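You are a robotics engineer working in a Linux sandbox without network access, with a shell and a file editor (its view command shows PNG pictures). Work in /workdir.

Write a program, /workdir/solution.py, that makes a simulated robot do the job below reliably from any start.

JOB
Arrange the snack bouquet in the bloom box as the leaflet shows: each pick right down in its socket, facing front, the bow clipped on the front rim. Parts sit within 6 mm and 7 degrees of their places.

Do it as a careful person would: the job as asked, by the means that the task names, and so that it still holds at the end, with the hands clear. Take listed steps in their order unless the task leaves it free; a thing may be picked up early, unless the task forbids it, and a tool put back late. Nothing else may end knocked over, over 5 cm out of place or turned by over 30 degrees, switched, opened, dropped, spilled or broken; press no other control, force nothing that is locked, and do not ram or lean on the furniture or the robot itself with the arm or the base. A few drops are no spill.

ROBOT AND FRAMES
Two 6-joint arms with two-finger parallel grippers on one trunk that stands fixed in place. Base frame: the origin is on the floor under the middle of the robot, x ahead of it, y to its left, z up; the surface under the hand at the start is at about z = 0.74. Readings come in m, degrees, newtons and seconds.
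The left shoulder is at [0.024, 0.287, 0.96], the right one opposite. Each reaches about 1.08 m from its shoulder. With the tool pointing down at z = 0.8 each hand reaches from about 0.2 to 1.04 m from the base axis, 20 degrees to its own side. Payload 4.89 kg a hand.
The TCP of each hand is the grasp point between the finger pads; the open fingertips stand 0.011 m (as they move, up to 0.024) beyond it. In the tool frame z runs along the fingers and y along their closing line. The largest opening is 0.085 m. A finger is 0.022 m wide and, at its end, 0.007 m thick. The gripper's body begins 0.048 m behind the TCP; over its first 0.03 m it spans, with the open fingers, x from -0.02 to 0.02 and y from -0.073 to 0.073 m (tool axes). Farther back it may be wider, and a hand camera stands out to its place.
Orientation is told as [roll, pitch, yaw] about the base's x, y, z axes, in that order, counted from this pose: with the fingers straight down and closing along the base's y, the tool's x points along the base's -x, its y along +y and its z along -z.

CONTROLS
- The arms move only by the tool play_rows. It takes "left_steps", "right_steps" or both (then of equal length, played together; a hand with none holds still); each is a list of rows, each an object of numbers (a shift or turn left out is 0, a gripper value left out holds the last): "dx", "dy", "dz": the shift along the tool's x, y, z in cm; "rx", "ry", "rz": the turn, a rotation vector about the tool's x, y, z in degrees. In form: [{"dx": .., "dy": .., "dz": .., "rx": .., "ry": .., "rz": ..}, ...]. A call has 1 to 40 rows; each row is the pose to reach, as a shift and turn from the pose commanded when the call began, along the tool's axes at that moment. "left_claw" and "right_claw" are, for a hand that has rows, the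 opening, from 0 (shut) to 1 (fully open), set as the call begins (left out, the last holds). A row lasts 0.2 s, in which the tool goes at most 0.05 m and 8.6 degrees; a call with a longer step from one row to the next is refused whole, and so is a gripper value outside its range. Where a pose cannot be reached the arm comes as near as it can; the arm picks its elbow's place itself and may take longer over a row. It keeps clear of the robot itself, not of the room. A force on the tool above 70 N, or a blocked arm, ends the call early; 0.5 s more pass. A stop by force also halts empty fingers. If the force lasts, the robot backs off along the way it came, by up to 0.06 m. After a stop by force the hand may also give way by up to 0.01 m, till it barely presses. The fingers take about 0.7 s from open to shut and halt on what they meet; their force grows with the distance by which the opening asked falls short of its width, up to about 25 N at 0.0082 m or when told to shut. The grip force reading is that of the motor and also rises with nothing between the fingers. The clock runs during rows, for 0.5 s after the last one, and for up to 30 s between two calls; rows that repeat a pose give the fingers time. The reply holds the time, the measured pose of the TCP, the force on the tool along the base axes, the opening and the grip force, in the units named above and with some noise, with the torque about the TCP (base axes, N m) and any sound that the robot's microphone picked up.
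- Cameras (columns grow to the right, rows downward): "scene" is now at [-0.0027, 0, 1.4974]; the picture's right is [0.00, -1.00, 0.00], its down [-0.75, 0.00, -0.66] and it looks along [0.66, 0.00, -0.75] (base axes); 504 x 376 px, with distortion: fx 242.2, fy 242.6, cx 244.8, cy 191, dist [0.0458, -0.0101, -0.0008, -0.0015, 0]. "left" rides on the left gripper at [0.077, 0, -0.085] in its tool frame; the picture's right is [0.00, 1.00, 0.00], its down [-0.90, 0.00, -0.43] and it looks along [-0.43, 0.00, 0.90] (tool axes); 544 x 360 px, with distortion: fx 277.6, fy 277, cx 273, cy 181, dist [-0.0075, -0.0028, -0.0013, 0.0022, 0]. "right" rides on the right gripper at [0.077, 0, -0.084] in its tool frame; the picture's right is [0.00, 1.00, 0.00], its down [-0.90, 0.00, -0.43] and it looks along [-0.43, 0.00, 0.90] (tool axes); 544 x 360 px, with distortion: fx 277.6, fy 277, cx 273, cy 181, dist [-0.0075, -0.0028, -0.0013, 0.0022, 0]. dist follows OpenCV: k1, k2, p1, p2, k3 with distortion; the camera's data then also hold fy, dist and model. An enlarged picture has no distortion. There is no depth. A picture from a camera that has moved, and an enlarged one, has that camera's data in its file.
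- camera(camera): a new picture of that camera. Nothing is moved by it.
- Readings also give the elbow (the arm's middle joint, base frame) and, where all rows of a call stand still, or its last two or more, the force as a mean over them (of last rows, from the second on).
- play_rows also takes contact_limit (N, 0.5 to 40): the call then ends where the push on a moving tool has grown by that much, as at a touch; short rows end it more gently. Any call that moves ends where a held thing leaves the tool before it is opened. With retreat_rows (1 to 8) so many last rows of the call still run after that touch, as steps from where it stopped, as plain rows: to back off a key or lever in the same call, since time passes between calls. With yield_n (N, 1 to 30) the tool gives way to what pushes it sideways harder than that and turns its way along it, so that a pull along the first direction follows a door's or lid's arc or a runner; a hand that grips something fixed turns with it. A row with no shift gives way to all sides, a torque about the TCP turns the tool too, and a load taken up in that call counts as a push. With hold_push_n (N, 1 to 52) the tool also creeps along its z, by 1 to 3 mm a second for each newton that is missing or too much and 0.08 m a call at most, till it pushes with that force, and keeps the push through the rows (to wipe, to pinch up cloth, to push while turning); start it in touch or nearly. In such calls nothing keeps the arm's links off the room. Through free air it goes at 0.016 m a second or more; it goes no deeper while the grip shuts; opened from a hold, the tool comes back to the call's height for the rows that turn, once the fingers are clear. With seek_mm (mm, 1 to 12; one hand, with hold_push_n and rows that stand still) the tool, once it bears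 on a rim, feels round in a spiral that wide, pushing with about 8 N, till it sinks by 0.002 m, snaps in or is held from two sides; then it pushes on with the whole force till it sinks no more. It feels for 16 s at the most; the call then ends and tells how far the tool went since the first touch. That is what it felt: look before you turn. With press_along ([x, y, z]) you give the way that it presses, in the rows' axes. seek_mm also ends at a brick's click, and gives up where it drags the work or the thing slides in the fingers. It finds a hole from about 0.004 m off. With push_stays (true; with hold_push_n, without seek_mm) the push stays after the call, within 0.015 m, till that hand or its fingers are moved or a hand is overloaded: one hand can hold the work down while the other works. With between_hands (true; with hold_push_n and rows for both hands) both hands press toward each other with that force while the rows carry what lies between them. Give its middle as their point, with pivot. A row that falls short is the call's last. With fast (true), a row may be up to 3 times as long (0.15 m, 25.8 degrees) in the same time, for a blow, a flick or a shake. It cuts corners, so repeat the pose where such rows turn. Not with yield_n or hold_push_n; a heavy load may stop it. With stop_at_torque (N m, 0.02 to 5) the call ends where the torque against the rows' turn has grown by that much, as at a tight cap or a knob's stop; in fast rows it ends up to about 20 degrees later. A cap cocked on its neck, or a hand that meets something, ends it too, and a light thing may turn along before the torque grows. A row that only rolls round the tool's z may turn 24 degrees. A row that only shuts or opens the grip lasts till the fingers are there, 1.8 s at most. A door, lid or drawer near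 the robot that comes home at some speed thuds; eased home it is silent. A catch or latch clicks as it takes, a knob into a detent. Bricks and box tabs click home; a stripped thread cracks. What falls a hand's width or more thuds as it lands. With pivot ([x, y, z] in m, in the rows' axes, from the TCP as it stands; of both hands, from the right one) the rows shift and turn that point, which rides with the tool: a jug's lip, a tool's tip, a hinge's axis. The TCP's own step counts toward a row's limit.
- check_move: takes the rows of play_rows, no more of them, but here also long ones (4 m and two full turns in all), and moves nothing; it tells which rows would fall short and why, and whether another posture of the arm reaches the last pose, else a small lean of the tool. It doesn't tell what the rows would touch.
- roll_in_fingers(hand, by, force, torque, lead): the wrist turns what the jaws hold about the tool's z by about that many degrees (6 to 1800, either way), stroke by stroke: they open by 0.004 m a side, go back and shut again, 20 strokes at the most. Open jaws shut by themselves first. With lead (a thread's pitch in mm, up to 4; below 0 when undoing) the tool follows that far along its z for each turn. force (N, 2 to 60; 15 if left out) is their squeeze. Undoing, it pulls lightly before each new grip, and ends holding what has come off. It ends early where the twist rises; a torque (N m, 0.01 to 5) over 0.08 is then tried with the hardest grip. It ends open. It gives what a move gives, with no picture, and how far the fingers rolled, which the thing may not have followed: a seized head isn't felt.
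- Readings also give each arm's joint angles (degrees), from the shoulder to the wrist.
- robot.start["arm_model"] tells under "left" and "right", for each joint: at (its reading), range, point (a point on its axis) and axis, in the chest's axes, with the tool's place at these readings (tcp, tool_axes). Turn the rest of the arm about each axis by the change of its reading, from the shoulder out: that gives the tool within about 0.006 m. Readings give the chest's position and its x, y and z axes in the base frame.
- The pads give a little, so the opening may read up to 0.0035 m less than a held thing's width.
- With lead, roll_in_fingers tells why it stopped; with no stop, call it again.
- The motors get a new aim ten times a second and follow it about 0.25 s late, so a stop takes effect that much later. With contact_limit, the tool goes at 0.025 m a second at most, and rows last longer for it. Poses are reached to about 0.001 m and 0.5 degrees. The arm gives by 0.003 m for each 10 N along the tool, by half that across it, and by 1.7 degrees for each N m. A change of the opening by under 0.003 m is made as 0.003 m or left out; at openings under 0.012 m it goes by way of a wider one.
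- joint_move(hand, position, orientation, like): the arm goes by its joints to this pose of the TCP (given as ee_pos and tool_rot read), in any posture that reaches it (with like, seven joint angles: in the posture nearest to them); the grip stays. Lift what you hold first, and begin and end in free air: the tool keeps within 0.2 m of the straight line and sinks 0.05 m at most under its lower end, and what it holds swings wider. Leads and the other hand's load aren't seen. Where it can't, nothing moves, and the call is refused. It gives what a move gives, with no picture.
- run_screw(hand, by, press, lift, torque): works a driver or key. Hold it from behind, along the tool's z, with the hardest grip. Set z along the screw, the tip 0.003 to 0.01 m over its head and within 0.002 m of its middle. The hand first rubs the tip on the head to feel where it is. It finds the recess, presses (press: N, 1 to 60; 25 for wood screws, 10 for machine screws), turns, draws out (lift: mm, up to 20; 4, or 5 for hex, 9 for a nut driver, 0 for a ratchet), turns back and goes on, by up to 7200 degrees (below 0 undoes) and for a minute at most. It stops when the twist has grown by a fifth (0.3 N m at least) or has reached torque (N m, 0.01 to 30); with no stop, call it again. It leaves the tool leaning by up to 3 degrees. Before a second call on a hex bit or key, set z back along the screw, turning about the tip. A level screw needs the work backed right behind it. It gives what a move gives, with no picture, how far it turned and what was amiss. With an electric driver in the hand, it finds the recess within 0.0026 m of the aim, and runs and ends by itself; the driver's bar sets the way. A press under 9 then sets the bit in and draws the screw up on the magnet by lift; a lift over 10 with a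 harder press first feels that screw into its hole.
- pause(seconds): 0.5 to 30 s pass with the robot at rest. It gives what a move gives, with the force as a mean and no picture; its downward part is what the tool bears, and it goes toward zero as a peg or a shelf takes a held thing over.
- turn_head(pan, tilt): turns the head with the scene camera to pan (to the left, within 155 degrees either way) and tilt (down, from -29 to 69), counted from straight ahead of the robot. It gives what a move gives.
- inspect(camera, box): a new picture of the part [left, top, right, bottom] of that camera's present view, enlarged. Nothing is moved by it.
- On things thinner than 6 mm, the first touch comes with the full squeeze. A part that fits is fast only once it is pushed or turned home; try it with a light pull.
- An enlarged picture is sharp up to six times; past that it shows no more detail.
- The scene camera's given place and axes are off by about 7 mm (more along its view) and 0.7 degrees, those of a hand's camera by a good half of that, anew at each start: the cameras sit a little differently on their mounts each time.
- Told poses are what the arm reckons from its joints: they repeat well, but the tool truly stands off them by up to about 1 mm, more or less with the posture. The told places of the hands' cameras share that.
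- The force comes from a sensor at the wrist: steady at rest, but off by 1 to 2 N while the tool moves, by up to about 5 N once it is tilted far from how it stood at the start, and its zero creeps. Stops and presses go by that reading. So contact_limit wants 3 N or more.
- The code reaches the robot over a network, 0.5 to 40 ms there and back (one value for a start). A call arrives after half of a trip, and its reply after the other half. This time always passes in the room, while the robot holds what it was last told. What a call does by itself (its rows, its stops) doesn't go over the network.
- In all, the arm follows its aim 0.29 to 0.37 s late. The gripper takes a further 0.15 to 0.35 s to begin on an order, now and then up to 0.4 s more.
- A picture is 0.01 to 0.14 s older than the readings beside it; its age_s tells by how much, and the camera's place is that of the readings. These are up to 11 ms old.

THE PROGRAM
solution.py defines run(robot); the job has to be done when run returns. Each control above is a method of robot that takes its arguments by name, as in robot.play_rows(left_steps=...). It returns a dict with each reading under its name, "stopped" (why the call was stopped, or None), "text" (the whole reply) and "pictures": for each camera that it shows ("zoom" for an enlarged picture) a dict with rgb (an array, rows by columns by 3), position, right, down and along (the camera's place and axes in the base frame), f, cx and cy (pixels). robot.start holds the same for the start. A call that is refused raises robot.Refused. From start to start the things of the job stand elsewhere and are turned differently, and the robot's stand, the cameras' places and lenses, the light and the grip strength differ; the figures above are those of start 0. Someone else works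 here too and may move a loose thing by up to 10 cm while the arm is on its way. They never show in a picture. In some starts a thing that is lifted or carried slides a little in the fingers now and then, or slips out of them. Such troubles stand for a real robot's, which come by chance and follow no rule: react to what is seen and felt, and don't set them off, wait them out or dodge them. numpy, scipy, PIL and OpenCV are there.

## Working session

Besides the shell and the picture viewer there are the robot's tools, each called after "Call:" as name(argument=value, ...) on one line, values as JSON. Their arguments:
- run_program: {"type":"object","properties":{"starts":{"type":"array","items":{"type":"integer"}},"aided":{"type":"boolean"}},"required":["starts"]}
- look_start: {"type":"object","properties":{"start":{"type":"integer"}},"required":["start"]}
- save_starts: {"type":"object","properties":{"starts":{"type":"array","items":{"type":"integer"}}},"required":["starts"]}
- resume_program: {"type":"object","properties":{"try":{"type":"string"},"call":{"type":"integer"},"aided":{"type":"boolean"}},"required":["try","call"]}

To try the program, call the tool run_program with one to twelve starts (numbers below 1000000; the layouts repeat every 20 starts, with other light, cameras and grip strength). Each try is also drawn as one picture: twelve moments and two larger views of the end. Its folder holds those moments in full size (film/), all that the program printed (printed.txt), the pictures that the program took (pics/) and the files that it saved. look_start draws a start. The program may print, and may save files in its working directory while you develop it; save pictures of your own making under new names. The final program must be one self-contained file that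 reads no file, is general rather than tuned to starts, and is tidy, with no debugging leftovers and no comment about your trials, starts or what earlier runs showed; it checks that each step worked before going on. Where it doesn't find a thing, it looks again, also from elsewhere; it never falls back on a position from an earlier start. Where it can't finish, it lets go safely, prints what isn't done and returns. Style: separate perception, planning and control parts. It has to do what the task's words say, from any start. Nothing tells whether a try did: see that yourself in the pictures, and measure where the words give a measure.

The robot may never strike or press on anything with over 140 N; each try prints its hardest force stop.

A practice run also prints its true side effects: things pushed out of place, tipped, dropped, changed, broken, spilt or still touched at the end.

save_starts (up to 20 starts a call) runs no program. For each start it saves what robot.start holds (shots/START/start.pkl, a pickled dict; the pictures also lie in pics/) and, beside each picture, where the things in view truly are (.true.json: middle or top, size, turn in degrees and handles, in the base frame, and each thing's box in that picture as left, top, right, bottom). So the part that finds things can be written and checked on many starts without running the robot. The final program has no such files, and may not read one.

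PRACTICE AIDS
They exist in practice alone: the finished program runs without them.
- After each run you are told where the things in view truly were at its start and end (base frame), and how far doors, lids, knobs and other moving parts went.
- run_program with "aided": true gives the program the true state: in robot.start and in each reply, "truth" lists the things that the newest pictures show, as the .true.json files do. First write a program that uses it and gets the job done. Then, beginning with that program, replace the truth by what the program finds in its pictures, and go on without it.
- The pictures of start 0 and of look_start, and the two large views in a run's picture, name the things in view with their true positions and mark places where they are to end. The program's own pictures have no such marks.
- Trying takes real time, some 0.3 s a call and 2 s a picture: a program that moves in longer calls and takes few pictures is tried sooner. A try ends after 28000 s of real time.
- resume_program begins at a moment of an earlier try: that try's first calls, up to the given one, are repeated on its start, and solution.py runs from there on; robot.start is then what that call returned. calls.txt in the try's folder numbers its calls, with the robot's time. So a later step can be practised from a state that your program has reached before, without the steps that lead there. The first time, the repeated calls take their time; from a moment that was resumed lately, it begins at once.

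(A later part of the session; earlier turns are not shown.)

```bash
cd /workdir; cat src/10_geometry.py src/20_models.py
```

```text
"""Arrange the snack bouquet in the bloom box, in the order that the leaflet gives.

The file has five parts: geometry, models, perception, planning and control.
Lengths are in metres, angles in degrees and poses are 4 x 4 matrices, unless said otherwise.
"""
import contextlib
import copy
import itertools
from dataclasses import dataclass

import cv2
import numpy as np
from scipy.sparse.csgraph import dijkstra
from scipy.spatial.transform import Rotation

MM = 0.001

# ======================================================================================
# Geometry
# ======================================================================================

CORNERS = np.array(list(itertools.product((-1, 1), repeat=3)), float)


def pose(position=(0, 0, 0), axes=np.eye(3)):
    T = np.eye(4)
    T[:3, :3], T[:3, 3] = axes, position
    return T


def shift(x=0.0, y=0.0, z=0.0):
    return pose((x, y, z))


def twist(v):
    """Pose(s) from a shift and a rotation vector in radians."""
    v = np.asarray(v, float)
    T = np.tile(np.eye(4), v.shape[:-1] + (1, 1))
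    T[..., :3, :3] = Rotation.from_rotvec(v[..., 3:].reshape(-1, 3)).as_matrix().reshape(v.shape[:-1] + (3, 3))
    T[..., :3, 3] = v[..., :3]
    return T


def turn(axis, angle):
    """Pose(s) turned about the x, y or z axis."""
    return twist(np.multiply.outer(np.radians(angle), np.eye(6)[3 + "xyz".index(axis)]))


def untwist(T):
    return np.concatenate([T[..., :3, 3], Rotation.from_matrix(T[..., :3, :3]).as_rotvec()], -1)


def inv(T):
    return np.linalg.inv(T)


def apply(T, points):
    return np.asarray(points, float) @ np.swapaxes(T[..., :3, :3], -1, -2) + (
        T[:3, 3] if T.ndim == 2 else T[..., None, :3, 3])


def unit(v):
    return v / np.maximum(np.linalg.norm(v, axis=-1, keepdims=True), 1e-12)


def apart(A, B):
    """Distance and angle between two poses."""
    d = untwist(inv(A) @ B)
    return np.linalg.norm(d[..., :3], axis=-1), np.degrees(np.linalg.norm(d[..., 3:], axis=-1))


def between(A, B, step=0.01, angle=3.0, most=39):
    """Poses on the straight way from A (left out) to B."""
    length, swing = apart(A, B)
    n = min(int(np.ceil(max(length / step, swing / angle, 1))), most)
    return A @ twist(untwist(inv(A) @ B) * np.linspace(1 / n, 1, n)[:, None])


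class Solids:
    """Cuboids, each with a pose, half sizes and the name of its colour."""

    def __init__(self, poses=(), halves=(), colours=()):
        self.poses = np.asarray(poses, float).reshape(-1, 4, 4)
        self.halves = np.asarray(halves, float).reshape(-1, 3)
        self.colours = np.asarray(colours, dtype="U8")

    def __len__(self):
        return len(self.halves)

    def __add__(self, other):
        return Solids(np.concatenate([self.poses, other.poses]), np.concatenate([self.halves, other.halves]),
                      np.concatenate([self.colours, other.colours]))

    def __getitem__(self, index):
        return Solids(self.poses[index], self.halves[index], self.colours[index])

    def at(self, T):
        return Solids(T @ self.poses, self.halves, self.colours)

    def only(self, *colours):
        return self[np.isin(self.colours, colours)]

    def grown(self, by):
        return Solids(self.poses, self.halves + by, self.colours)

    def blank(self):
        return Solids(self.poses, self.halves, [""] * len(self))

    def corners(self):
        return apply(self.poses, CORNERS * self.halves[:, None]).reshape(-1, 3)

    def distance(self, points):
        """Distance from each point to the nearest cuboid."""
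        nearest = np.full(len(points), np.inf)
        for T, half in zip(self.poses, self.halves):
            beyond = np.maximum(np.abs((points - T[:3, 3]) @ T[:3, :3]) - half, 0)
            nearest = np.minimum(nearest, np.linalg.norm(beyond, axis=1))
        return nearest

    def hits(self, origin, ends):
        """Where each ray first enters each cuboid, as a share of the way to its end (inf if it misses)."""
        axes = self.poses[:, :3, :3]
        start = np.einsum("ni,nij->nj", origin - self.poses[:, :3, 3], axes)[:, None]
        way = (ends - origin) @ axes
        way[np.abs(way) < 1e-12] = 1e-12
        a, b = (-self.halves[:, None] - start) / way, (self.halves[:, None] - start) / way
        enter, leave = np.minimum(a, b).max(2), np.maximum(a, b).min(2)
        return np.where((enter < leave) & (enter > 0), enter, np.inf)

    def hide(self, origin, points):
        return (self.hits(origin, points) < 1).any(0)


def join(parts):
    return sum(parts, Solids())


def block(x, y, z, colour=""):
    """A cuboid from its spans in millimetres; a single number spans that far to both sides."""
    spans = np.array([sorted(s) if np.ndim(s) else (-s, s) for s in (x, y, z)], float) * MM
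    return Solids(pose(spans.mean(1)), (spans[:, 1] - spans[:, 0]) / 2, [colour])


def disc(radius, y, z, colour):
    """An octagon about the y axis, at the height z (millimetres)."""
    return join(block(radius, y, 0.414 * radius, colour).at(shift(z=z * MM) @ turn("y", a))
                for a in (0, 45, 90, 135))


def gaps(poses, halves, fixed, limit):
    """Least gap, up to limit, from moving cuboids (states x cuboids) to fixed ones, for each state.

    Thick moving cuboids are an arm's links, and count as rounded.
    """
    least = np.full(len(poses), float(limit))
    radius = np.where(halves.min(1) > 0.035, halves.min(1), 0)
    reach = np.einsum("smij,mj->smi", np.abs(poses[..., :3, :3]), halves) + limit
    low, high = poses[..., :3, 3] - reach, poses[..., :3, 3] + reach
    size = np.einsum("nij,nj->ni", np.abs(fixed.poses[:, :3, :3]), fixed.halves)
    fixed_low, fixed_high = fixed.poses[:, :3, 3] - size, fixed.poses[:, :3, 3] + size
    m, n = np.nonzero(((low.min(0)[:, None] < fixed_high) & (high.max(0)[:, None] > fixed_low)).all(2))
    s, k = np.nonzero(((low[:, m] < fixed_high[n]) & (high[:, m] > fixed_low[n])).all(2))
    if len(s):
        A, B = poses[s, m[k]], fixed.poses[n[k]]
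        a, b = np.swapaxes(A[:, :3, :3], 1, 2), np.swapaxes(B[:, :3, :3], 1, 2)
        axes = np.concatenate([a, b, unit(np.cross(a[:, :, None], b[:, None]).reshape(-1, 9, 3))], 1)
        spread = (np.abs(axes @ A[:, :3, :3]) @ (halves - radius[:, None])[m[k], :, None] + radius[m[k], None, None]
                  + np.abs(axes @ B[:, :3, :3]) @ fixed.halves[n[k], :, None])
        gap = (np.abs(axes @ (A - B)[:, :3, 3:]) - spread)[..., 0]
        np.minimum.at(least, s, np.where(axes.any(2), gap, -np.inf).max(1))
    return least


# ======================================================================================
# Models: the things of the job and the robot (their figures are in millimetres)
# ======================================================================================

TABLE = 0.74


def spots(x, y, z):
    return np.array(list(itertools.product(np.atleast_1d(x), np.atleast_1d(y), np.atleast_1d(z))), float) * MM


def ring(x, y, z):
    """Points round a level rectangle."""
    along = np.linspace(-0.8, 0.8, 5)
    return np.concatenate([spots(x * along, (-y, y), z), spots((-x, x), y * along, z)])


def circle(radius, y, z, count=8):
    """Points round the y axis, at the height z."""
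    return apply(shift(z=z * MM) @ turn("y", np.arange(count) * 360 / count), spots(radius, y, 0))[:, 0]


def border(x, low, high):
    """Points round an upright card."""
    return np.vstack([spots((-x, x), -2, np.linspace(low, high, 7)[1:-1]), spots((-x / 2, x / 2), -2, (low, high))])


@dataclass(frozen=True, eq=False)
class Model:
    name: str
    solids: Solids
    pattern: list      # of (colour or colours from the front and the back, whether it is wanted there, points)


@dataclass(frozen=True, eq=False)
class Part(Model):
    head: np.ndarray   # points in the head
    foot: np.ndarray   # points in what goes into the seat
    signs: list        # the entries of a pattern that tell whether the part stands in a seat
    hold: np.ndarray   # the point that comes between the pads
    thickness: float   # in the grip
    opening: float     # of the fingers on their way to it
    give: float        # the share of its width that it keeps in a grip
    way_in: tuple      # poses in the seat's frame: well clear of it, just over it, and halfway in


@dataclass(frozen=True, eq=False)
class Pick(Part):
    """A pick's origin is its tip; z runs to its head and its front looks along -y."""
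    colour: str        # of the stick
    bare: float        # length of the stick below the head


def make_pick(name, colour, body, front, marks, bare, stick, hold, thickness, opening, give=1.0):
    """A stick runs on behind the head; against yellow its edges can't be told, so there it is left out."""
    solids = block(3.5, 1.2, (0, 2), colour) + block(4, 1.5, (2, bare if front == "yellow" else stick), colour) + body
    shaft, both = np.linspace(4, bare - 4, 6), (colour, colour)
    spine = (front, colour), True, spots(0, 0, np.linspace(bare + 7, stick - 6, 8))
    pattern = [(both, True, spots((-1.5, 1.5), 0, shaft)), (both, False, spots((-8, 8), 0, shaft)),
               (both, False, spots((-2, 2), 0, (-5, -8, -11))), spine] + marks
    signs = [(both, True, spots(0, 0, np.linspace(31, bare - 3, 6))), spine]
    return Pick(name, solids, pattern, marks[0][2], spots(0, 0, np.linspace(0, bare, 8)), signs,
                np.array([0, *hold]) * MM, thickness * MM, opening * MM, give,
                (shift(z=0.05), shift(z=0.037), shift(z=0.014)), colour, bare * MM)


def make_daisy(name, petals):
    marks = [((petals, petals), True, circle(13, -8, 70, 12)[np.arange(12) != 3]), (("edge", "edge"), True, circle(16, -9, 70)),
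             (("pollen", "stem"), True, spots((-1, 1), -7, 70)), ((petals, "stem"), True, spots((-6, 6), -4, 70))]
    return make_pick(name, "stem", disc(21, (-14.5, -1.5), 70, ""), petals, marks, 49, 73, (-4, 73), 7, 30, 0.5)


def make_card(name, body, front, inside, outline, *figures):
    return make_pick(name, "stick", body, front, [((front, "plain"), True, inside), (("edge", "edge"), True, outline)], *figures)


def make_packet(name, half, low, high, colours, *figures):
    marks = [(colours, True, spots(np.array([-0.75, 0.75]) * half, -6, np.linspace(low + 6, high - 6, 7))),
             (("edge", "edge"), True, border(half - 1, low, high) - (0, 4 * MM, 0))]
    return make_pick(name, "stick", block(half, (-12.5, -1.5), (low, high)), colours[0], marks, low, *figures)


PINK_DAISY, WHITE_DAISY = make_daisy("pink daisy", "petal"), make_daisy("white daisy", "plain")
OWL = make_card("owl", block(17.5, (-2.5, -1.5), (50, 144)), "ink", spots((-5, 7), -2, (57, 64, 71, 79, 86, 98, 104, 110, 137)),
                border(14.5, 50, 142), 50, 113, (-2, 133), 1, 24)
GREETING = make_card("greeting", disc(29.5, (-2.5, -1.5), 103, ""), "blue", spots((-16, 16), -2, (90, 103, 116)),
                     circle(28.5, -2, 103, 14), 73, 115, (-0.5, 117), 4, 22)
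MONEY = make_card("money", block(32.5, (-2.5, -1.5), (84, 236)), "note", spots((-20, 20), -2, (100, 140, 180, 220)),
                  border(32.5, 84, 236), 84, 198, (-2, 217), 1, 32)
COCONUT = make_packet("coconut", 19, 57, 162, ("wrapper", "wrapper"), 128, (-5.5, 137), 14, 28)
WAFER = make_packet("wafer", 32, 68, 185, ("yellow", "yellow"), 148, (-7, 172), 11, 28)


def make_bow():
    """The bow's origin lies in its clip's slot, where the rim ends up."""
    loops = [(shift(z=-17 * MM) @ turn("y", side * angle), length)
             for angle, length in ((27, 18), (72, 28), (108, 26)) for side in (-1, 1)]
    solids = (block(9, (-3.5, -1.8), (-26, 0), "clip") + block(9, (1.8, 3.7), (-16, 0), "clip")
              + block(9, (-3.5, 3.7), (0, 2.2), "clip") + join(block(5, (-14, -5.3), (0, length)).at(T) for T, length in loops))
    ends, beyond = (np.vstack([apply(T, spots((-3, 3), -10, length + more)) for T, length in loops]) for more in (-2.5, 4))
    pattern = [("clip", True, ends), ("clip", True, spots((-8, 8), 2.7, (-15, 1.2))), ("clip", True, spots((-8, 8), -2.6, (-25, 1.2))),
               ("clip", False, beyond[4:]), ("clip", False, np.vstack([spots((-7, 7), 8, 6), spots((-20, 20), -9, 3), spots(0, -9, -31)])),
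               (("edge", "clip"), True, circle(5, -15, -17)), (("yellow", "edge"), False, spots((-4, 4), 3.7, (-10, -5)))]
    head = spots((-20, -8, 0, 8, 20), -10, (-17, -11))
    return Part("bow", solids, pattern, head, spots((-8, 8), (-2, 3), (-16, -8, 0)), [("clip", True, head)],
                np.array([0, -5.5, -19]) * MM, 55 * MM, 72 * MM, 1.0,
                (shift(0, -0.02, 0.021), shift(0, 0.0007, 0.02), shift(0, 0.0007, 0.004)))


BOW = make_bow()


def socket_at(x, row, lean):
    return shift(x * MM, (26 * row - 39) * MM, 37.7 * MM) @ turn("y", np.sign(x) * lean)


# The leaflet's steps: which part goes where in the box, whose front looks along -y.
RIM = shift(0, -54.5 * MM, 68 * MM)
LEAFLET = [
    [(PINK_DAISY, socket_at(-58, 0, 20)), (WHITE_DAISY, socket_at(-20, 0, 6)),
     (WHITE_DAISY, socket_at(20, 0, 6)), (PINK_DAISY, socket_at(58, 0, 20))],
    [(OWL, socket_at(-45, 1, 16)), (GREETING, socket_at(0, 1, 0)), (OWL, socket_at(45, 1, 16))],
    [(WAFER, socket_at(-24, 2, 9)), (WAFER, socket_at(24, 2, 9)),
     (COCONUT, socket_at(-66, 2, 24)), (COCONUT, socket_at(66, 2, 24))],
    [(MONEY, socket_at(-46, 3, 18)), (MONEY, socket_at(0, 3, 0)), (MONEY, socket_at(46, 3, 18))],
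    [(BOW, RIM)],
]
SOCKETS = [seat for step in LEAFLET[:-1] for _, seat in step]
BOX = Model(
    "bloom box",
    join(block(95, (53 * s, 56 * s), (36, 68), "box") + block((92 * s, 95 * s), 53, (36, 68), "box") for s in (-1, 1))
    + block(95, 56, (1, 35.9), "box") + block(95.3, 56.3, (0, 9)) + block(92, 53, (35, 36))
    + join(block(6.35, 3.7, (-4, 27.8), "socket").at(seat) for seat in SOCKETS),
    [("box", True, ring(93.5, 54.5, 60)), ("box", False, ring(70, 35, 66)), ("box", False, ring(112, 73, 0)),
     ("holder", True, np.concatenate([apply(seat, spots(0, 0, (16, 24))) for seat in SOCKETS]))])


def make_rack(name, columns):
    """A rack, and what stands in it from front to back in its left and right column."""
    places = [(kind, shift(x * MM, (60 * row - 90) * MM, (60.5 if kind is BOW else 16) * MM))
              for x, column in zip((-48, 48), columns) for row, kind in enumerate(column)]
    sockets = [seat for kind, seat in places if kind is not BOW]
    solids = block(84.2, 111.3, (0, 14), "wood") + join(block(6.3, 3.7, (-3, 18.5), "holder").at(s) for s in sockets)
    solids += join(block(15, 1.5, (-44, 0)).at(seat) for kind, seat in places if kind is BOW)
    pattern = [("wood", True, np.concatenate([ring(75, 102, 14), spots((-20, 20), (-60, 0, 60), 14)])),
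               ("wood", False, ring(97, 124, 7)),
               ("wood", False, np.concatenate([apply(seat, spots(0, 0, (4, 14))) for seat in sockets]))]
    return Model(name, solids, pattern), places


RACKS = [make_rack("flower rack", [(BOW, WHITE_DAISY, PINK_DAISY, OWL), (PINK_DAISY, WHITE_DAISY, GREETING, OWL)]),
         make_rack("snack rack", [(COCONUT, WAFER, MONEY, MONEY), (COCONUT, WAFER, MONEY)])]

FULL_GAP = 0.085
NUMB = 5 * MM  # the margin round the wrist, its camera and the links, whose touches are not felt
DOWN = turn("y", 180)
CAMERA = shift(0.0775, 0, -0.085) @ turn("y", -25.6) @ turn("z", 90)


def fingertip(gap):
    """How far the fingertips stand beyond the TCP."""
    return (np.sqrt(57.15 ** 2 - (gap / MM / 2 - 5) ** 2) - 32) * MM


def link(start, end, width, thickness):
    """A bar between two points of the tool's y-z plane."""
    dy, dz = np.subtract(end, start)
    bar = block(width, thickness, (0, np.hypot(dy, dz) + thickness))
    return bar.at(shift(0, start[0] * MM, start[1] * MM) @ turn("x", np.degrees(np.arctan2(-dy, dz))))


def gripper(gap):
    pad, tip = gap / MM / 2, fingertip(gap) / MM
    knuckle = np.interp(pad, (0, 15, 42.5), (56, 61, 65)), np.interp(pad, (0, 15, 42.5), (-62, -69, -85))
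    finger = (block(11, (pad, pad + 7), (tip - 8, tip)) + block(11, (pad, pad + 11), (tip - 22, tip - 8))
              + block(12, (pad, pad + 15), (tip - 48, tip - 22)) + link(knuckle, (pad + 22, tip - 46), 14, 7)
              + link((12.7, -77), (pad + 7.7, tip - 46), 19.5, 6) + link((31, -88), knuckle, 14, 8))
    numb = (block(42, 42, (-304, -76)) + block((-55, -30), 18, (-121, -84))
            + block((66, 100), 15, (-116, -82)) + block((37, 70), 8, (-130, -100)))
    return finger + finger.at(turn("z", 180)) + block(20, 44, (-101, -48)) + numb.grown(NUMB)


def jaws(gap):
    """The space between the pads."""
    return block(9, gap / MM / 2, fingertip(gap) / MM - np.array([35, 1]))


class Arm:
    """The kinematics of one arm."""
    UPPER, LOWER, INSET, WRIST, HAND = 0.425, 0.392, 0.134, 0.1, 0.242
    LOW, HIGH = np.array([-120, -45, 14, -50, 20, -171]), np.array([120, 105, 156, 215, 147, 171])

    def __init__(self, side):
        self.sign = 1 if side == "left" else -1
        self.base = shift(0.06, 0.42 * self.sign, 0.96)
        inward = -self.sign
        self.links = (block(62, (70 * inward, 205 * inward), (-62, 487)) + block(42, (-35 * inward, 49 * inward), (-50, 434))
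                      + block(42, (-56 * inward, 168 * inward), 42) + block((-52, 152), 42, 42)).grown(NUMB)

    def frames(self, q):
        """Poses of the four links and of the tool."""
        q, g = np.moveaxis(q, -1, 0), self.sign
        upper = self.base @ turn("z", -g * q[0]) @ turn("y", q[1])
        lower = upper @ shift(z=self.UPPER) @ turn("y", q[2])
        first = lower @ shift(z=self.LOWER) @ turn("y", -q[3])
        second = first @ shift(y=-g * self.INSET)
        tool = second @ shift(self.WRIST) @ turn("x", g * (q[4] - 90)) @ turn("z", g * q[5]) @ DOWN @ shift(z=self.HAND)
        return np.stack([upper, lower, first, second, tool], -3)

    def tool(self, q):
        return self.frames(q)[..., -1, :, :]

    def joints(self, T):
        """Joint angles for tool poses, elbow up; nan where they are out of reach."""
        g, x, z = self.sign, T[..., :3, 0], T[..., :3, 2]
        wrist = T[..., :3, 3] - self.HAND * z - self.base[:3, 3]
        with np.errstate(invalid="ignore"):
            heading = (np.arctan2(wrist[..., 1], wrist[..., 0])
                       + g * np.arcsin(self.INSET / np.hypot(wrist[..., 0], wrist[..., 1])))
            c, s = np.cos(heading), np.sin(heading)
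            pitch = np.arctan2(-z[..., 0] * c - z[..., 1] * s, -z[..., 2])
            w = np.stack([np.cos(pitch) * c, np.cos(pitch) * s, -np.sin(pitch)], -1)
            wrist = wrist - self.WRIST * w
            u, v = wrist[..., 0] * c + wrist[..., 1] * s, wrist[..., 2]
            stretch = (u * u + v * v - self.UPPER ** 2 - self.LOWER ** 2) / (2 * self.UPPER * self.LOWER)
            elbow = np.arccos(stretch - np.clip(stretch - 1, 0, 0.05))
            shoulder = np.arctan2(u, v) - np.arctan2(self.LOWER * np.sin(elbow), self.UPPER + self.LOWER * np.cos(elbow))
            sway = np.arccos(g * (z[..., 0] * s - z[..., 1] * c))
            roll = np.arctan2(g * (x * np.cross(z, w)).sum(-1), -(x * w).sum(-1))
        return np.degrees(np.stack([-g * heading, shoulder, elbow, shoulder + elbow - pitch, sway, roll], -1))

    def allows(self, q):
        return ((q >= self.LOW) & (q <= self.HIGH)).all(-1)


class Thing:
    """A model at its place: on the table, or riding on a carrier (a rack, the box or a hand)."""

    def __init__(self, model, local, carrier=None):
        self.model, self.local, self.carrier = model, local, carrier
        self.misses = 0       # how often the fingers have missed it, or it has missed its seat
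        self.pinched = False  # it is held in a way that does not take it to its seat
        self.home = False     # it has been pushed right down in its seat
        self.checked = False  # and has been seen there afterwards
        self.doubted = False  # it may have been moved

    @property
    def pose(self):
        return self.local if self.carrier is None else self.carrier.pose @ self.local

    def solids(self):
        return self.model.solids.at(self.pose)

    def pass_to(self, carrier):
        self.local, self.carrier = self.pose if carrier is None else inv(carrier.pose) @ self.pose, carrier
```

```bash
cd /workdir; cat src/30_perception.py
```

```text
# ======================================================================================
# Perception
# ======================================================================================

# Each colour is one or more ranges: middle hue, its spread, least and most saturation, least and most brightness.
COLOURS = {
    "socket": [(203, 36, 0.16, 9, 0, 9)], "holder": [(228, 50, 0.16, 9, 0, 9)], "stem": [(248, 22, 0.3, 9, 0, 9)],
    "yellow": [(272, 12, 0.6, 9, 0, 9)], "pollen": [(280, 18, 0.3, 9, 0.2, 9)], "stick": [(287, 10, 0.25, 1.1, 0.15, 9)],
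    "wood": [(306, 15, 0.22, 1.0, 0.1, 9)], "box": [(12, 34, 0.11, 0.6, 0.1, 9)], "petal": [(27, 24, 0.35, 9, 0.1, 9)],
    "note": [(35, 45, 0.07, 0.6, 0.2, 9)], "clip": [(56, 20, 0.4, 9, 0, 9)], "blue": [(147, 30, 0.25, 9, 0.1, 9)],
    "wrapper": [(60, 45, 0.055, 9, 0.15, 9), (200, 40, 0.07, 0.4, 0.4, 9)], "plain": [(0, 999, 0, 0.16, 0.35, 9)],
    "ink": [(0, 999, 0, 0.3, 0, 0.55), (115, 50, 0.15, 9, 0, 9)],
}
LEVEL = np.array([1, 1, 0, 0, 0, 1.0])
RANDOM = np.random.default_rng(0)


def spread_of(distance, angle):
    return np.concatenate([np.broadcast_to(distance, 3), np.radians(np.broadcast_to(angle, 3))])


def ramp(value, zero, one):
    return np.clip((value - zero) / (one - zero + 1e-9), 0, 1)


def sample(image, pixels):
    """The image at pixels (rows x columns x 2), and 0 outside it."""
    return np.concatenate([cv2.remap(image, part.astype(np.float32), None, cv2.INTER_LINEAR)
                           for part in np.array_split(pixels, 1 + len(pixels) // 30000)])


def white_of(rgb):
    """The colour that the brighter grey parts of a picture have, or None."""
    pixels = cv2.blur(rgb, (3, 3))[::3, ::3].reshape(-1, 3) + 8.0
    grey = pixels[(np.abs(np.log(pixels / pixels[:, 1:2])).max(1) < 0.22) & (pixels[:, 1] > 70) & (pixels.max(1) < 258)]
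    if len(grey) < 0.1 * len(pixels):
        return None
    return np.median(grey[grey[:, 1] >= np.percentile(grey[:, 1], 40)], 0)


class Camera:
    """What is learnt about a camera: how it sits on its mount, and its colour cast."""

    def __init__(self):
        self.mount, self.casts = np.eye(4), []

    def balanced(self, rgb):
        white = white_of(rgb)
        if white is not None:
            self.casts.append(white / white[1])
        cast = np.median(self.casts, 0) if self.casts else np.ones(3)
        return ((rgb + 8.0) / cast / (190 if white is None else white[1])).astype(np.float32)


class View:
    """An undistorted picture, with the camera's pose and the solids that may stand in its way."""

    def __init__(self, picture, camera, known, slack=0.4 * MM):
        axes = Rotation.from_matrix(np.column_stack([picture[k] for k in ("right", "down", "along")])).as_matrix()
        self.told, self.camera, self.known, self.slack = pose(picture["position"], axes), camera, known, slack
        self.f, self.centre = picture["f"], np.array([picture["cx"], picture["cy"]])
        self.image = cv2.GaussianBlur(camera.balanced(picture["rgb"]), (0, 0), 0.8)
        red, blue = (np.log(self.image[..., k] / self.image[..., 1]) for k in (0, 2))
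        self.hue, self.saturation = np.degrees(np.arctan2(blue, red)), np.hypot(red, blue)
        self.maps = {}
        self.free = self.outside(known)

    @property
    def pose(self):
        return self.told @ self.camera.mount

    def pixels(self, local):
        """Where points of the camera's frame show."""
        return np.clip(self.f * local[..., :2] / np.maximum(local[..., 2:], 1e-4) + self.centre, -9e3, 9e3)

    def project(self, points):
        return self.pixels(apply(inv(self.pose), points))

    def outside(self, solids):
        """A map that is 1 where none of the solids shows."""
        free = np.ones(self.hue.shape, np.float32)
        for corners in apply(inv(self.pose) @ solids.poses, CORNERS * solids.halves[:, None]):
            if corners[:, 2].min() > 0.004:
                cv2.fillConvexPoly(free, cv2.convexHull(np.round(self.pixels(corners)).astype(np.int32)), 0)
        return free

    def masked(self, solids):
        """This view, with the parts left out where the solids show."""
        view = copy.copy(self)
        view.free, view.maps = self.free * self.outside(solids), {}
        return view

    def colour(self, name):
        """A map from 0 to 1 of a colour, or of the nearness of an edge."""
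        if name == "edge" and name not in self.maps:
            smooth = cv2.GaussianBlur(np.log(self.image), (0, 0), 0.8)
            steep = np.hypot(*np.gradient(smooth, axis=(0, 1))).max(2)
            self.maps[name] = cv2.dilate(ramp(steep, 0.012, 0.024), np.ones((3, 3)))
        if name not in self.maps:
            brightness = self.image.max(2)
            self.maps[name] = np.max([
                ramp(np.abs((self.hue - hue + 180) % 360 - 180), spread, 0.55 * spread)
                * ramp(self.saturation, 0.8 * least - 1e-3, 1.2 * least) * ramp(self.saturation, 1.15 * most, 0.85 * most)
                * ramp(brightness, 0.8 * dark, 1.2 * dark) * ramp(brightness, 1.2 * bright, 0.8 * bright)
                for hue, spread, least, most, dark, bright in COLOURS[name]], 0)
        return self.maps[name].astype(np.float32, copy=False)

    def evidence(self, name, blur):
        """Two channels, blurred by so many pixels: the colour where the view is free, and where it is free."""
        key = name, int(np.ceil(blur))
        if key not in self.maps:
            self.maps[key] = cv2.GaussianBlur(np.dstack([self.colour(name) * self.free, self.free]), (0, 0), key[1])
        return self.maps[key]


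def sides(colours, T):
    """The colours of a pattern's entry, each with how far a camera that has the model at T can see it."""
    if isinstance(colours, str):
        return [(colours, np.ones(T.shape[:-2]))]
    front = (T[..., :3, 1] * unit(T[..., :3, 3])).sum(-1)
    return [(name, ramp(sign * front, 0.1, 0.3)) for name, sign in zip(colours, (1, -1))]


def likeness(views, pattern, poses, blur):
    """From 0 to 1, how well the pictures show the pattern at each of the poses."""
    if len(poses) > 20000:
        return np.concatenate([likeness(views, pattern, part, blur) for part in np.array_split(poses, 1 + len(poses) // 20000)])
    cameras = [(inv(view.pose) @ poses).astype(np.float32) for view in views]
    score = np.ones(len(poses))
    for colours, wanted, points in pattern:
        total = 0
        for view, T in zip(views, cameras):
            pixels, width = view.pixels(apply(T, points)), blur * view.f / max(np.median(T[:, 2, 3]), 0.1)
            for name, weight in sides(colours, T):
                total = total + weight * sample(view.evidence(name, width), pixels).sum(1).T
        found, seen = total
        doubt = 0.1 * len(points) * len(views)
        score *= 0.03 + 0.97 * ((found if wanted else seen - found) + (0.1 if wanted else 0.7) * doubt) / (seen + doubt)
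        if wanted:
            lowest = poses[:, 2, 3] + (poses[:, 2, :3] @ points.T).min(1)
            score *= 0.1 + 0.9 * ramp(lowest + blur, TABLE - 0.008, TABLE - 0.002)
    return score


def likeliest(views, pattern, poses, blur, count):
    return poses[np.argsort(-likeness(views, pattern, poses, blur))[:count]]


def search(views, pattern, guesses, spread, keep=24):
    """The best pose and its likeness: the best guesses are shaken, by less and less."""
    blur = spread[0] / 2
    best, middle = likeliest(views, pattern, guesses, blur, keep), pose(pattern[0][2].mean(0))
    for scale in (1, 0.8, 0.6, 0.4, 0.25, 0.15):
        steps = RANDOM.normal(size=(len(best), 2400 // len(best), 6)) * spread * scale
        steps[:, 0] = 0
        tries = best[:, None] @ middle @ twist(steps) @ inv(middle)
        scores = likeness(views, pattern, tries.reshape(-1, 4, 4), blur * scale).reshape(tries.shape[:2])
        order = np.argsort(-scores.max(1))[:max(3, 2 * len(best) // 3)]
        best = tries[order, scores.argmax(1)[order]]
    return best[0], scores.max()


def edge_points(solids, step):
    """Points on the coloured cuboids' edges: place, direction, the normals of both faces, and the cuboid."""
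    rows = []
    for index in np.flatnonzero(solids.colours != ""):
        T, half = solids.poses[index], solids.halves[index]
        for a, sign_b, sign_c in itertools.product(range(3), (-1, 1), (-1, 1)):
            b, c, n = (a + 1) % 3, (a + 2) % 3, int(np.clip(2 * half[a] / step, 1, 30))
            along, one, other = T[:3, a], sign_b * T[:3, b], sign_c * T[:3, c]
            rows += [(T[:3, 3] + half[b] * one + half[c] * other + t * half[a] * along, along, one, other, index)
                     for t in (2 * np.arange(n) + 1) / n - 1]
    return [np.array(column) for column in zip(*rows)]


def outline(solids, edges, others, eye):
    """Those edge points that part their colour from another one, with the directions across the edge."""
    points, along, one, other, index = edges
    rays = points - eye
    turning = ((one * rays).sum(1) < 0) != ((other * rays).sum(1) < 0)
    across = unit(np.cross(along, rays))
    across *= np.sign((across * (one + other)).sum(1, keepdims=True))
    points, across, index = points[turning], across[turning], index[turning]
    inner, outer = solids.hits(eye, points - 0.1 * MM * across), solids.hits(eye, points + 1.2 * MM * across)
    ours = (inner.argmin(0) == index) & ((solids.colours[outer.argmin(0)] != solids.colours[index])
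                                         | np.isinf(outer.min(0)))
    points, across, index = points[ours], across[ours], index[ours]
    seen = ~others.hide(eye, points)
    return points[seen], across[seen], solids.colours[index[seen]]


def match_edges(view, local, across, colours, reach):
    """For outline points in the camera's frame: the edge's normal and its offset in pixels (nan if there is none)."""
    pixels = view.pixels(local)
    normals = unit(view.pixels(local + 1e-4 * across) - pixels)
    span = int(np.ceil(2 * reach)) + 8
    t = np.arange(-span, span + 1) / 2
    lines = pixels[:, None] + normals[:, None] * t[:, None]
    colour = np.zeros(lines.shape[:2])
    for name in set(colours):
        colour[colours == name] = sample(view.colour(name), lines[colours == name])
    profile = sample(view.image, lines)
    slope = np.linalg.norm(profile[:, 2:] - profile[:, :-2], axis=2)
    before, here, after = slope[:, 6:-8], slope[:, 7:-7], slope[:, 8:-6]
    n = here.shape[1]
    contrast = np.max([colour[:, k:k + n] for k in (3, 5)], 0) - np.mean([colour[:, k:k + n] for k in (14, 16)], 0)
    peak = (here >= before) & (here > after) & (contrast > 0.3) & (here > 0.008)
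    score = peak * contrast * np.sqrt(here) * np.exp(-0.7 * (t[8:-8] / reach) ** 2)
    at = np.arange(len(local)), score.argmax(1)
    offset = t[8:-8][at[1]] + 0.25 * (before - after)[at] / np.minimum((before + after - 2 * here)[at], -1e-9)
    return normals, np.where(score[at] > 0, offset, np.nan)


@dataclass
class Fit:
    pose: np.ndarray
    mount: np.ndarray    # correction of the camera's mount
    share: float         # of the visible outline that the pictures bear out
    visible: int         # points of that outline


def fit(views, solids, guess, spread, reach, mount_spread=np.zeros(6), step=3 * MM):
    """Lay the solids' outline on the pictures' edges, looking for them within reach of the guess."""
    edges = edge_points(solids, step)
    sigma = np.concatenate([spread, mount_spread, np.repeat([view.slack for view in views], 3)])
    state = np.zeros(len(sigma))
    for width in np.geomspace(reach, 0.6 * MM, 7):
        T, normal, gradient = guess @ twist(sigma[:6] * state[:6]), np.eye(len(sigma)), -state
        visible = count = 0
        for k, view in enumerate(views):
            own = slice(12 + 3 * k, 15 + 3 * k)
            camera = inv(T) @ view.pose @ twist(sigma[6:12] * state[6:12]) @ pose(sigma[own] * state[own])
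            points, across, colours = outline(solids, edges, view.known.at(inv(T)), camera[:3, 3])
            local = apply(inv(camera), points)
            pixels = view.pixels(local)
            inside = ((pixels > 6) & (pixels < np.array(view.hue.shape[::-1]) - 7)).all(1)
            if not inside.any():
                continue
            points, local, colours = points[inside], local[inside], colours[inside]
            window = np.clip(width * view.f / np.median(local[:, 2]), 1.5, 40)
            normals, offset = match_edges(view, local, across[inside] @ camera[:3, :3], colours, 1.5 * window)
            pull = np.column_stack([normals, -(normals * local[:, :2]).sum(1) / local[:, 2]]) * view.f / local[:, 2:]
            turned = pull @ camera[:3, :3].T
            J = np.zeros((len(points), len(sigma)))
            J[:, :12], J[:, own] = np.hstack([turned, np.cross(points, turned), -pull, -np.cross(local, pull)]), -pull
            J *= sigma
            weight = np.nan_to_num(1 / (1 + (offset / window) ** 2) ** 2) / max(1.0, window / 3) ** 2
            normal += J.T @ (weight[:, None] * J)
            gradient = gradient + J.T @ (weight * np.nan_to_num(offset))
            visible, count = visible + len(points), count + int((np.abs(offset) < window).sum())
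        state = state + np.linalg.solve(normal, gradient)
    return Fit(guess @ twist(sigma[:6] * state[:6]), twist(sigma[6:12] * state[6:12]), count / max(visible, 1), visible)


def on_table(xs, ys, heights=(0,)):
    return np.array(list(itertools.product(xs, ys, TABLE + np.asarray(heights))))


def around(place, radius, step, heights=(0,)):
    offsets = np.arange(-radius, radius + step / 2, step)
    return on_table(place[0] + offsets, place[1] + offsets, heights)


def placed(points, turns=np.eye(4)[None]):
    """Each of the poses in turns, shifted to each of the points."""
    T = np.repeat(turns[None], len(points), 0)
    T[..., :3, 3] += points[:, None]
    return T.reshape(-1, 4, 4)


def likely_points(views, pattern, points, blur, count):
    """The points at which a pattern that does not depend on the turn suits best."""
    return likeliest(views, pattern, placed(points), blur, count)[:, :3, 3]


def find_stand(views, model, load, places, headings=range(0, 360, 6)):
    """The pose and likeness of the box or a rack, with the given load, near one of the places."""
    plain_to_see = {BOW: "clip", WAFER: "yellow"}
    pattern = model.pattern + [(plain_to_see[part.model], True, apply(part.local, part.model.head)) for part in load
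                               if part.model in plain_to_see][:2]
    name, _, points = model.pattern[0]
    patch = apply(turn("z", np.arange(0, 360, 30)), spots((45, 70), 0, points[:, 2].mean() / MM)).reshape(-1, 3)
    guesses = placed(likely_points(views, [(name, True, patch)], places, 0.015, 1500), turn("z", headings))
    return search(views, pattern, guesses, spread_of(0.007, 4) * LEVEL, keep=40)


def find_bow(views, place, radius):
    """The pose and likeness of the bow near the place, whichever way up it lies."""
    blob = [("clip", True, spots((-4, 4), (-4, 4), (-3, 3))), ("clip", False, ring(36, 36, 0))]
    points = likely_points(views, blob, around(place, radius, 0.004, np.arange(0.01, 0.13, 0.006)), 0.005, 40)
    turns = (turn("z", np.arange(0, 360, 15))[:, None] @ turn("y", np.arange(-60, 91, 30))).reshape(-1, 1, 4, 4)
    found = [search(views, BOW.pattern, placed(points, (turns @ turn("x", tilts) @ shift(0, 0.007, 0.015)).reshape(-1, 4, 4)),
                    spread_of(0.002, 8), keep=48) for tilts in np.arange(-170, 180, 20).reshape(2, -1)]
    return max(found, key=lambda each: each[1])


def find_on_post(view, guess):
    """The pose of the bow on its post, along which it may have slid."""
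    return likeliest([view], BOW.pattern[:5], guess @ placed(spots(np.arange(-18, 18.1, 0.5), 0, 0)), 0.8 * MM, 1)[0]


def find_on_rim(views, seat):
    """The pose and likeness of the bow hanging on the box's rim near its seat, however high or askew."""
    offsets = placed(spots(np.arange(-45, 46, 3), (0, 4, 8), np.arange(0, 19, 3)), turn("y", np.arange(-45, 46, 9)))
    return search(views, BOW.pattern, seat @ offsets, spread_of(0.002, (4, 6, 3)))


def find_loose(views, kind, place, radius):
    """The pose and likeness of a pick that lies, leans or stands near the place: first its stick, then its head."""
    thin = [(kind.colour, True, spots(0, 0, 0)), (kind.colour, False, ring(10, 10, 0)[::2])]
    points = likely_points(views, thin, around(place, radius, 0.003, np.arange(0.002, 0.15, 0.005)), 0.002, 1200)
    turns = turn("z", np.arange(0, 360, 8))[:, None] @ turn("x", np.arange(0, 136, 15)) @ shift(z=-0.6 * kind.bare)
    sticks = placed(points, turns.reshape(-1, 4, 4))
    sticks = sticks[apply(sticks, [(0, 0, 0), (0, 0, kind.hold[2])])[..., 2].min(1) > TABLE - 0.008]
    sticks = likeliest(views, [(kind.colour, True, kind.foot[2:-1])], sticks, 0.002, 30000)
    sticks = likeliest(views, kind.pattern[:3], sticks, 0.002, 3000)
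    guesses = (sticks[:, None] @ turn("z", np.arange(0, 360, 45))).reshape(-1, 4, 4)
    return search(views, kind.pattern, guesses, spread_of(0.003, (4, 3, 10)), keep=48)


def find_standing(views, kind, sockets, screen):
    """The pose of a pick that stands in one of the sockets, right down or not; None if it doesn't show."""
    poses = (sockets[:, None] @ placed(spots(0, 0, np.arange(0, 17, 2)))).reshape(-1, 4, 4)
    best = likeliest(views, kind.signs + kind.pattern[4:], poses, 0.002, 1)[0]
    return best if presence(views, Thing(kind, best), screen) > 0.7 else None


def find_held(views, part, tool, gap):
    """The pose of a part in the fingers, where it may have slid between the pads; None if it doesn't show."""
    kind, pads = part.model, tool @ shift(z=fingertip(gap) - 0.012)
    guesses = squared(part, pads, gap) if part.pinched else part.pose[None]
    solids, pattern = squeezed(kind, tool[:3, 1] @ guesses[0, :3, :3], gap)
    pattern = pattern if part.pinched or kind is BOW else pattern[:3]
    slides = RANDOM.normal(size=(6000, 6)) * spread_of((0.009, 0.002, 0.009), (3, 12, 3)) * RANDOM.random((6000, 1))
    guesses = ((pads @ twist(slides) @ inv(pads))[:, None] @ guesses).reshape(-1, 4, 4)
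    searched, score = search(views, pattern, guesses, spread_of(0.002, (2, 2, 0)))

    def best_fit(starts, reach):
        fits = [fit(views, solids, start, spread_of(0.003, (4, 4, 1)), reach, step=MM) for start in starts]
        return max(fits, key=lambda found: found.visible * found.share ** 2 * likeness(views, pattern, found.pose[None], MM)[0])

    if part.pinched:
        found = best_fit([searched], 0.003)
        return part.pose if score < 0.002 else found.pose if found.share > 0.55 else searched
    found = best_fit([searched, part.pose, shift(z=-0.005) @ part.pose], 0.003)
    found = best_fit(found.pose @ placed(spots(0, 0, (0, -4, 4, -8, 8))), 0.0015)
    return found.pose if found.share > 0.4 else None


def squared(pick, pads, gap):
    """The poses that a pinched pick may have turned to: the pads set it square, and on the stick their gap tells which way."""
    local = inv(pick.pose) @ pads
    by_faces = gap < 0.0057 * pick.model.give if local[2, 3] < pick.model.bare else abs(local[1, 1]) > 0.7
    turns = turn("z", np.degrees(np.arctan2(local[1, 1], local[0, 1])) + 90 * by_faces + np.array([0, 180]))
    return pick.pose @ turns[turns[:, 0, 0] > -0.5]


def squeezed(kind, closing, gap):
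    """A part's solids and pattern in a grip that closes along one of its axes."""
    scale = np.where((np.abs(closing) == np.abs(closing).max()) & (0.003 < gap < 0.01), kind.give, 1)
    poses = kind.solids.poses.copy()
    poses[:, :3, 3] *= scale
    return (Solids(poses, kind.solids.halves * scale, kind.solids.colours),
            [(colours, wanted, points * scale) for colours, wanted, points in kind.pattern])


def signs_of(part):
    return apply(part.pose, np.vstack([points for _, _, points in part.model.signs]))


def presence(views, part, screen):
    """How much of what should show of a part does show, from 0 to 1. What can't be seen counts in its favour."""
    leans = turn("y", np.arange(-4, 5))[:, None] @ turn("x", np.arange(-3, 4, 1.5))
    poses = part.pose @ leans.reshape(-1, 4, 4)
    found, seen = np.full(len(poses), 2.0), 2.0
    for view, (colours, _, points) in itertools.product(views, part.model.signs):
        pixels = view.project(apply(part.pose, points))
        clear = ((pixels > 0) & (pixels < view.hue.shape[::-1])).all(1)
        clear &= ~(view.known + screen).hide(view.pose[:3, 3], apply(part.pose, points))
        for name, weight in sides(colours, inv(view.pose) @ part.pose):
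            if name != "plain":
                found += weight * sample(view.colour(name), view.project(apply(poses, points))) @ clear
                seen += weight * clear.sum()
    return found.max() / seen


def surface_points(views):
    """Points of whatever has a texture, in the first view's frame, from pictures taken a little apart."""
    def detail(view):
        grey = np.log(view.image.mean(2))
        return grey - cv2.GaussianBlur(grey, (0, 0), 3)

    def lens(view):
        return np.array([[view.f, 0, view.centre[0]], [0, view.f, view.centre[1]], [0, 0, 1]])

    first, details = views[0], [detail(view) for view in views]
    nearness = np.linspace(1 / 1.1, 1 / 0.22, 110)
    costs = np.zeros((len(nearness),) + first.hue.shape, np.float32)
    for view, image in zip(views[1:], details[1:]):
        T = inv(view.pose) @ first.pose
        for cost, w in zip(costs, nearness):
            H = lens(view) @ (T[:3, :3] + np.outer(T[:3, 3], (0, 0, w))) @ inv(lens(first))
            seen = cv2.warpPerspective(image, H, image.shape[::-1], flags=cv2.INTER_LINEAR | cv2.WARP_INVERSE_MAP)
            cost += cv2.blur((seen - details[0]) ** 2, (9, 9)) / (len(views) - 1)
    best, least, energy = costs.argmin(0), costs.min(0), cv2.blur(details[0] ** 2, (9, 9))
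    costs[np.abs(np.arange(len(nearness))[:, None, None] - best) < 6] = np.inf
    sure = ((least < 0.3 * energy) & (costs.min(0) > 2.5 * least) & (best > 0) & (details[0] ** 2 > 0.5 * energy)
            & (energy > 0.02 ** 2) & (cv2.erode(first.free, np.ones((15, 15))) > 0))
    rows, columns = np.nonzero(sure)
    return np.column_stack([columns, rows, np.ones(len(rows))]) @ inv(lens(first)).T / nearness[best[sure], None]


def columns_under(points, cell=0.02):
    """Upright cuboids from the table up to the points, where enough of these lie together."""
    cells, index = np.unique(np.floor(points[:, :2] / cell), axis=0, return_inverse=True)
    columns = []
    for k in range(len(cells)):
        members = points[index.ravel() == k]
        if len(members) >= 10:
            low, high = np.percentile(members[:, :2], (5, 95), axis=0)
            top = np.sort(members[:, 2])[-6]
            columns.append(Solids(shift(*(low + high) / 2, (TABLE + top) / 2), (*(high - low) / 2, (top - TABLE) / 2), [""]))
    return join(columns).grown(0.004)


def bare_places(view, stands):
    """Places on the table near the robot that are bare and far from its edges, the best first."""
    def rings(*radii):
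        return apply(turn("z", np.arange(0, 360, 15)), spots(radii, 0, 0)).reshape(-1, 3)

    points, wide = on_table(np.arange(0.3, 0.7, 0.035), np.arange(-0.28, 0.29, 0.035)), rings(100, 130, 160, 190)
    points = points[stands.distance(points) > 0.06]
    score = (likeness([view], [("plain", True, rings(20, 45, 70)), ("edge", False, rings(20, 45, 70))], placed(points), 0.005)
             * likeness([view.masked(stands.grown(0.01))], [("plain", True, wide), ("edge", False, wide)], placed(points), 0.005))
    return points[np.argsort(0.3 * np.linalg.norm(points[:, :2] - (0.42, 0), axis=1) - score)[:16]]
```

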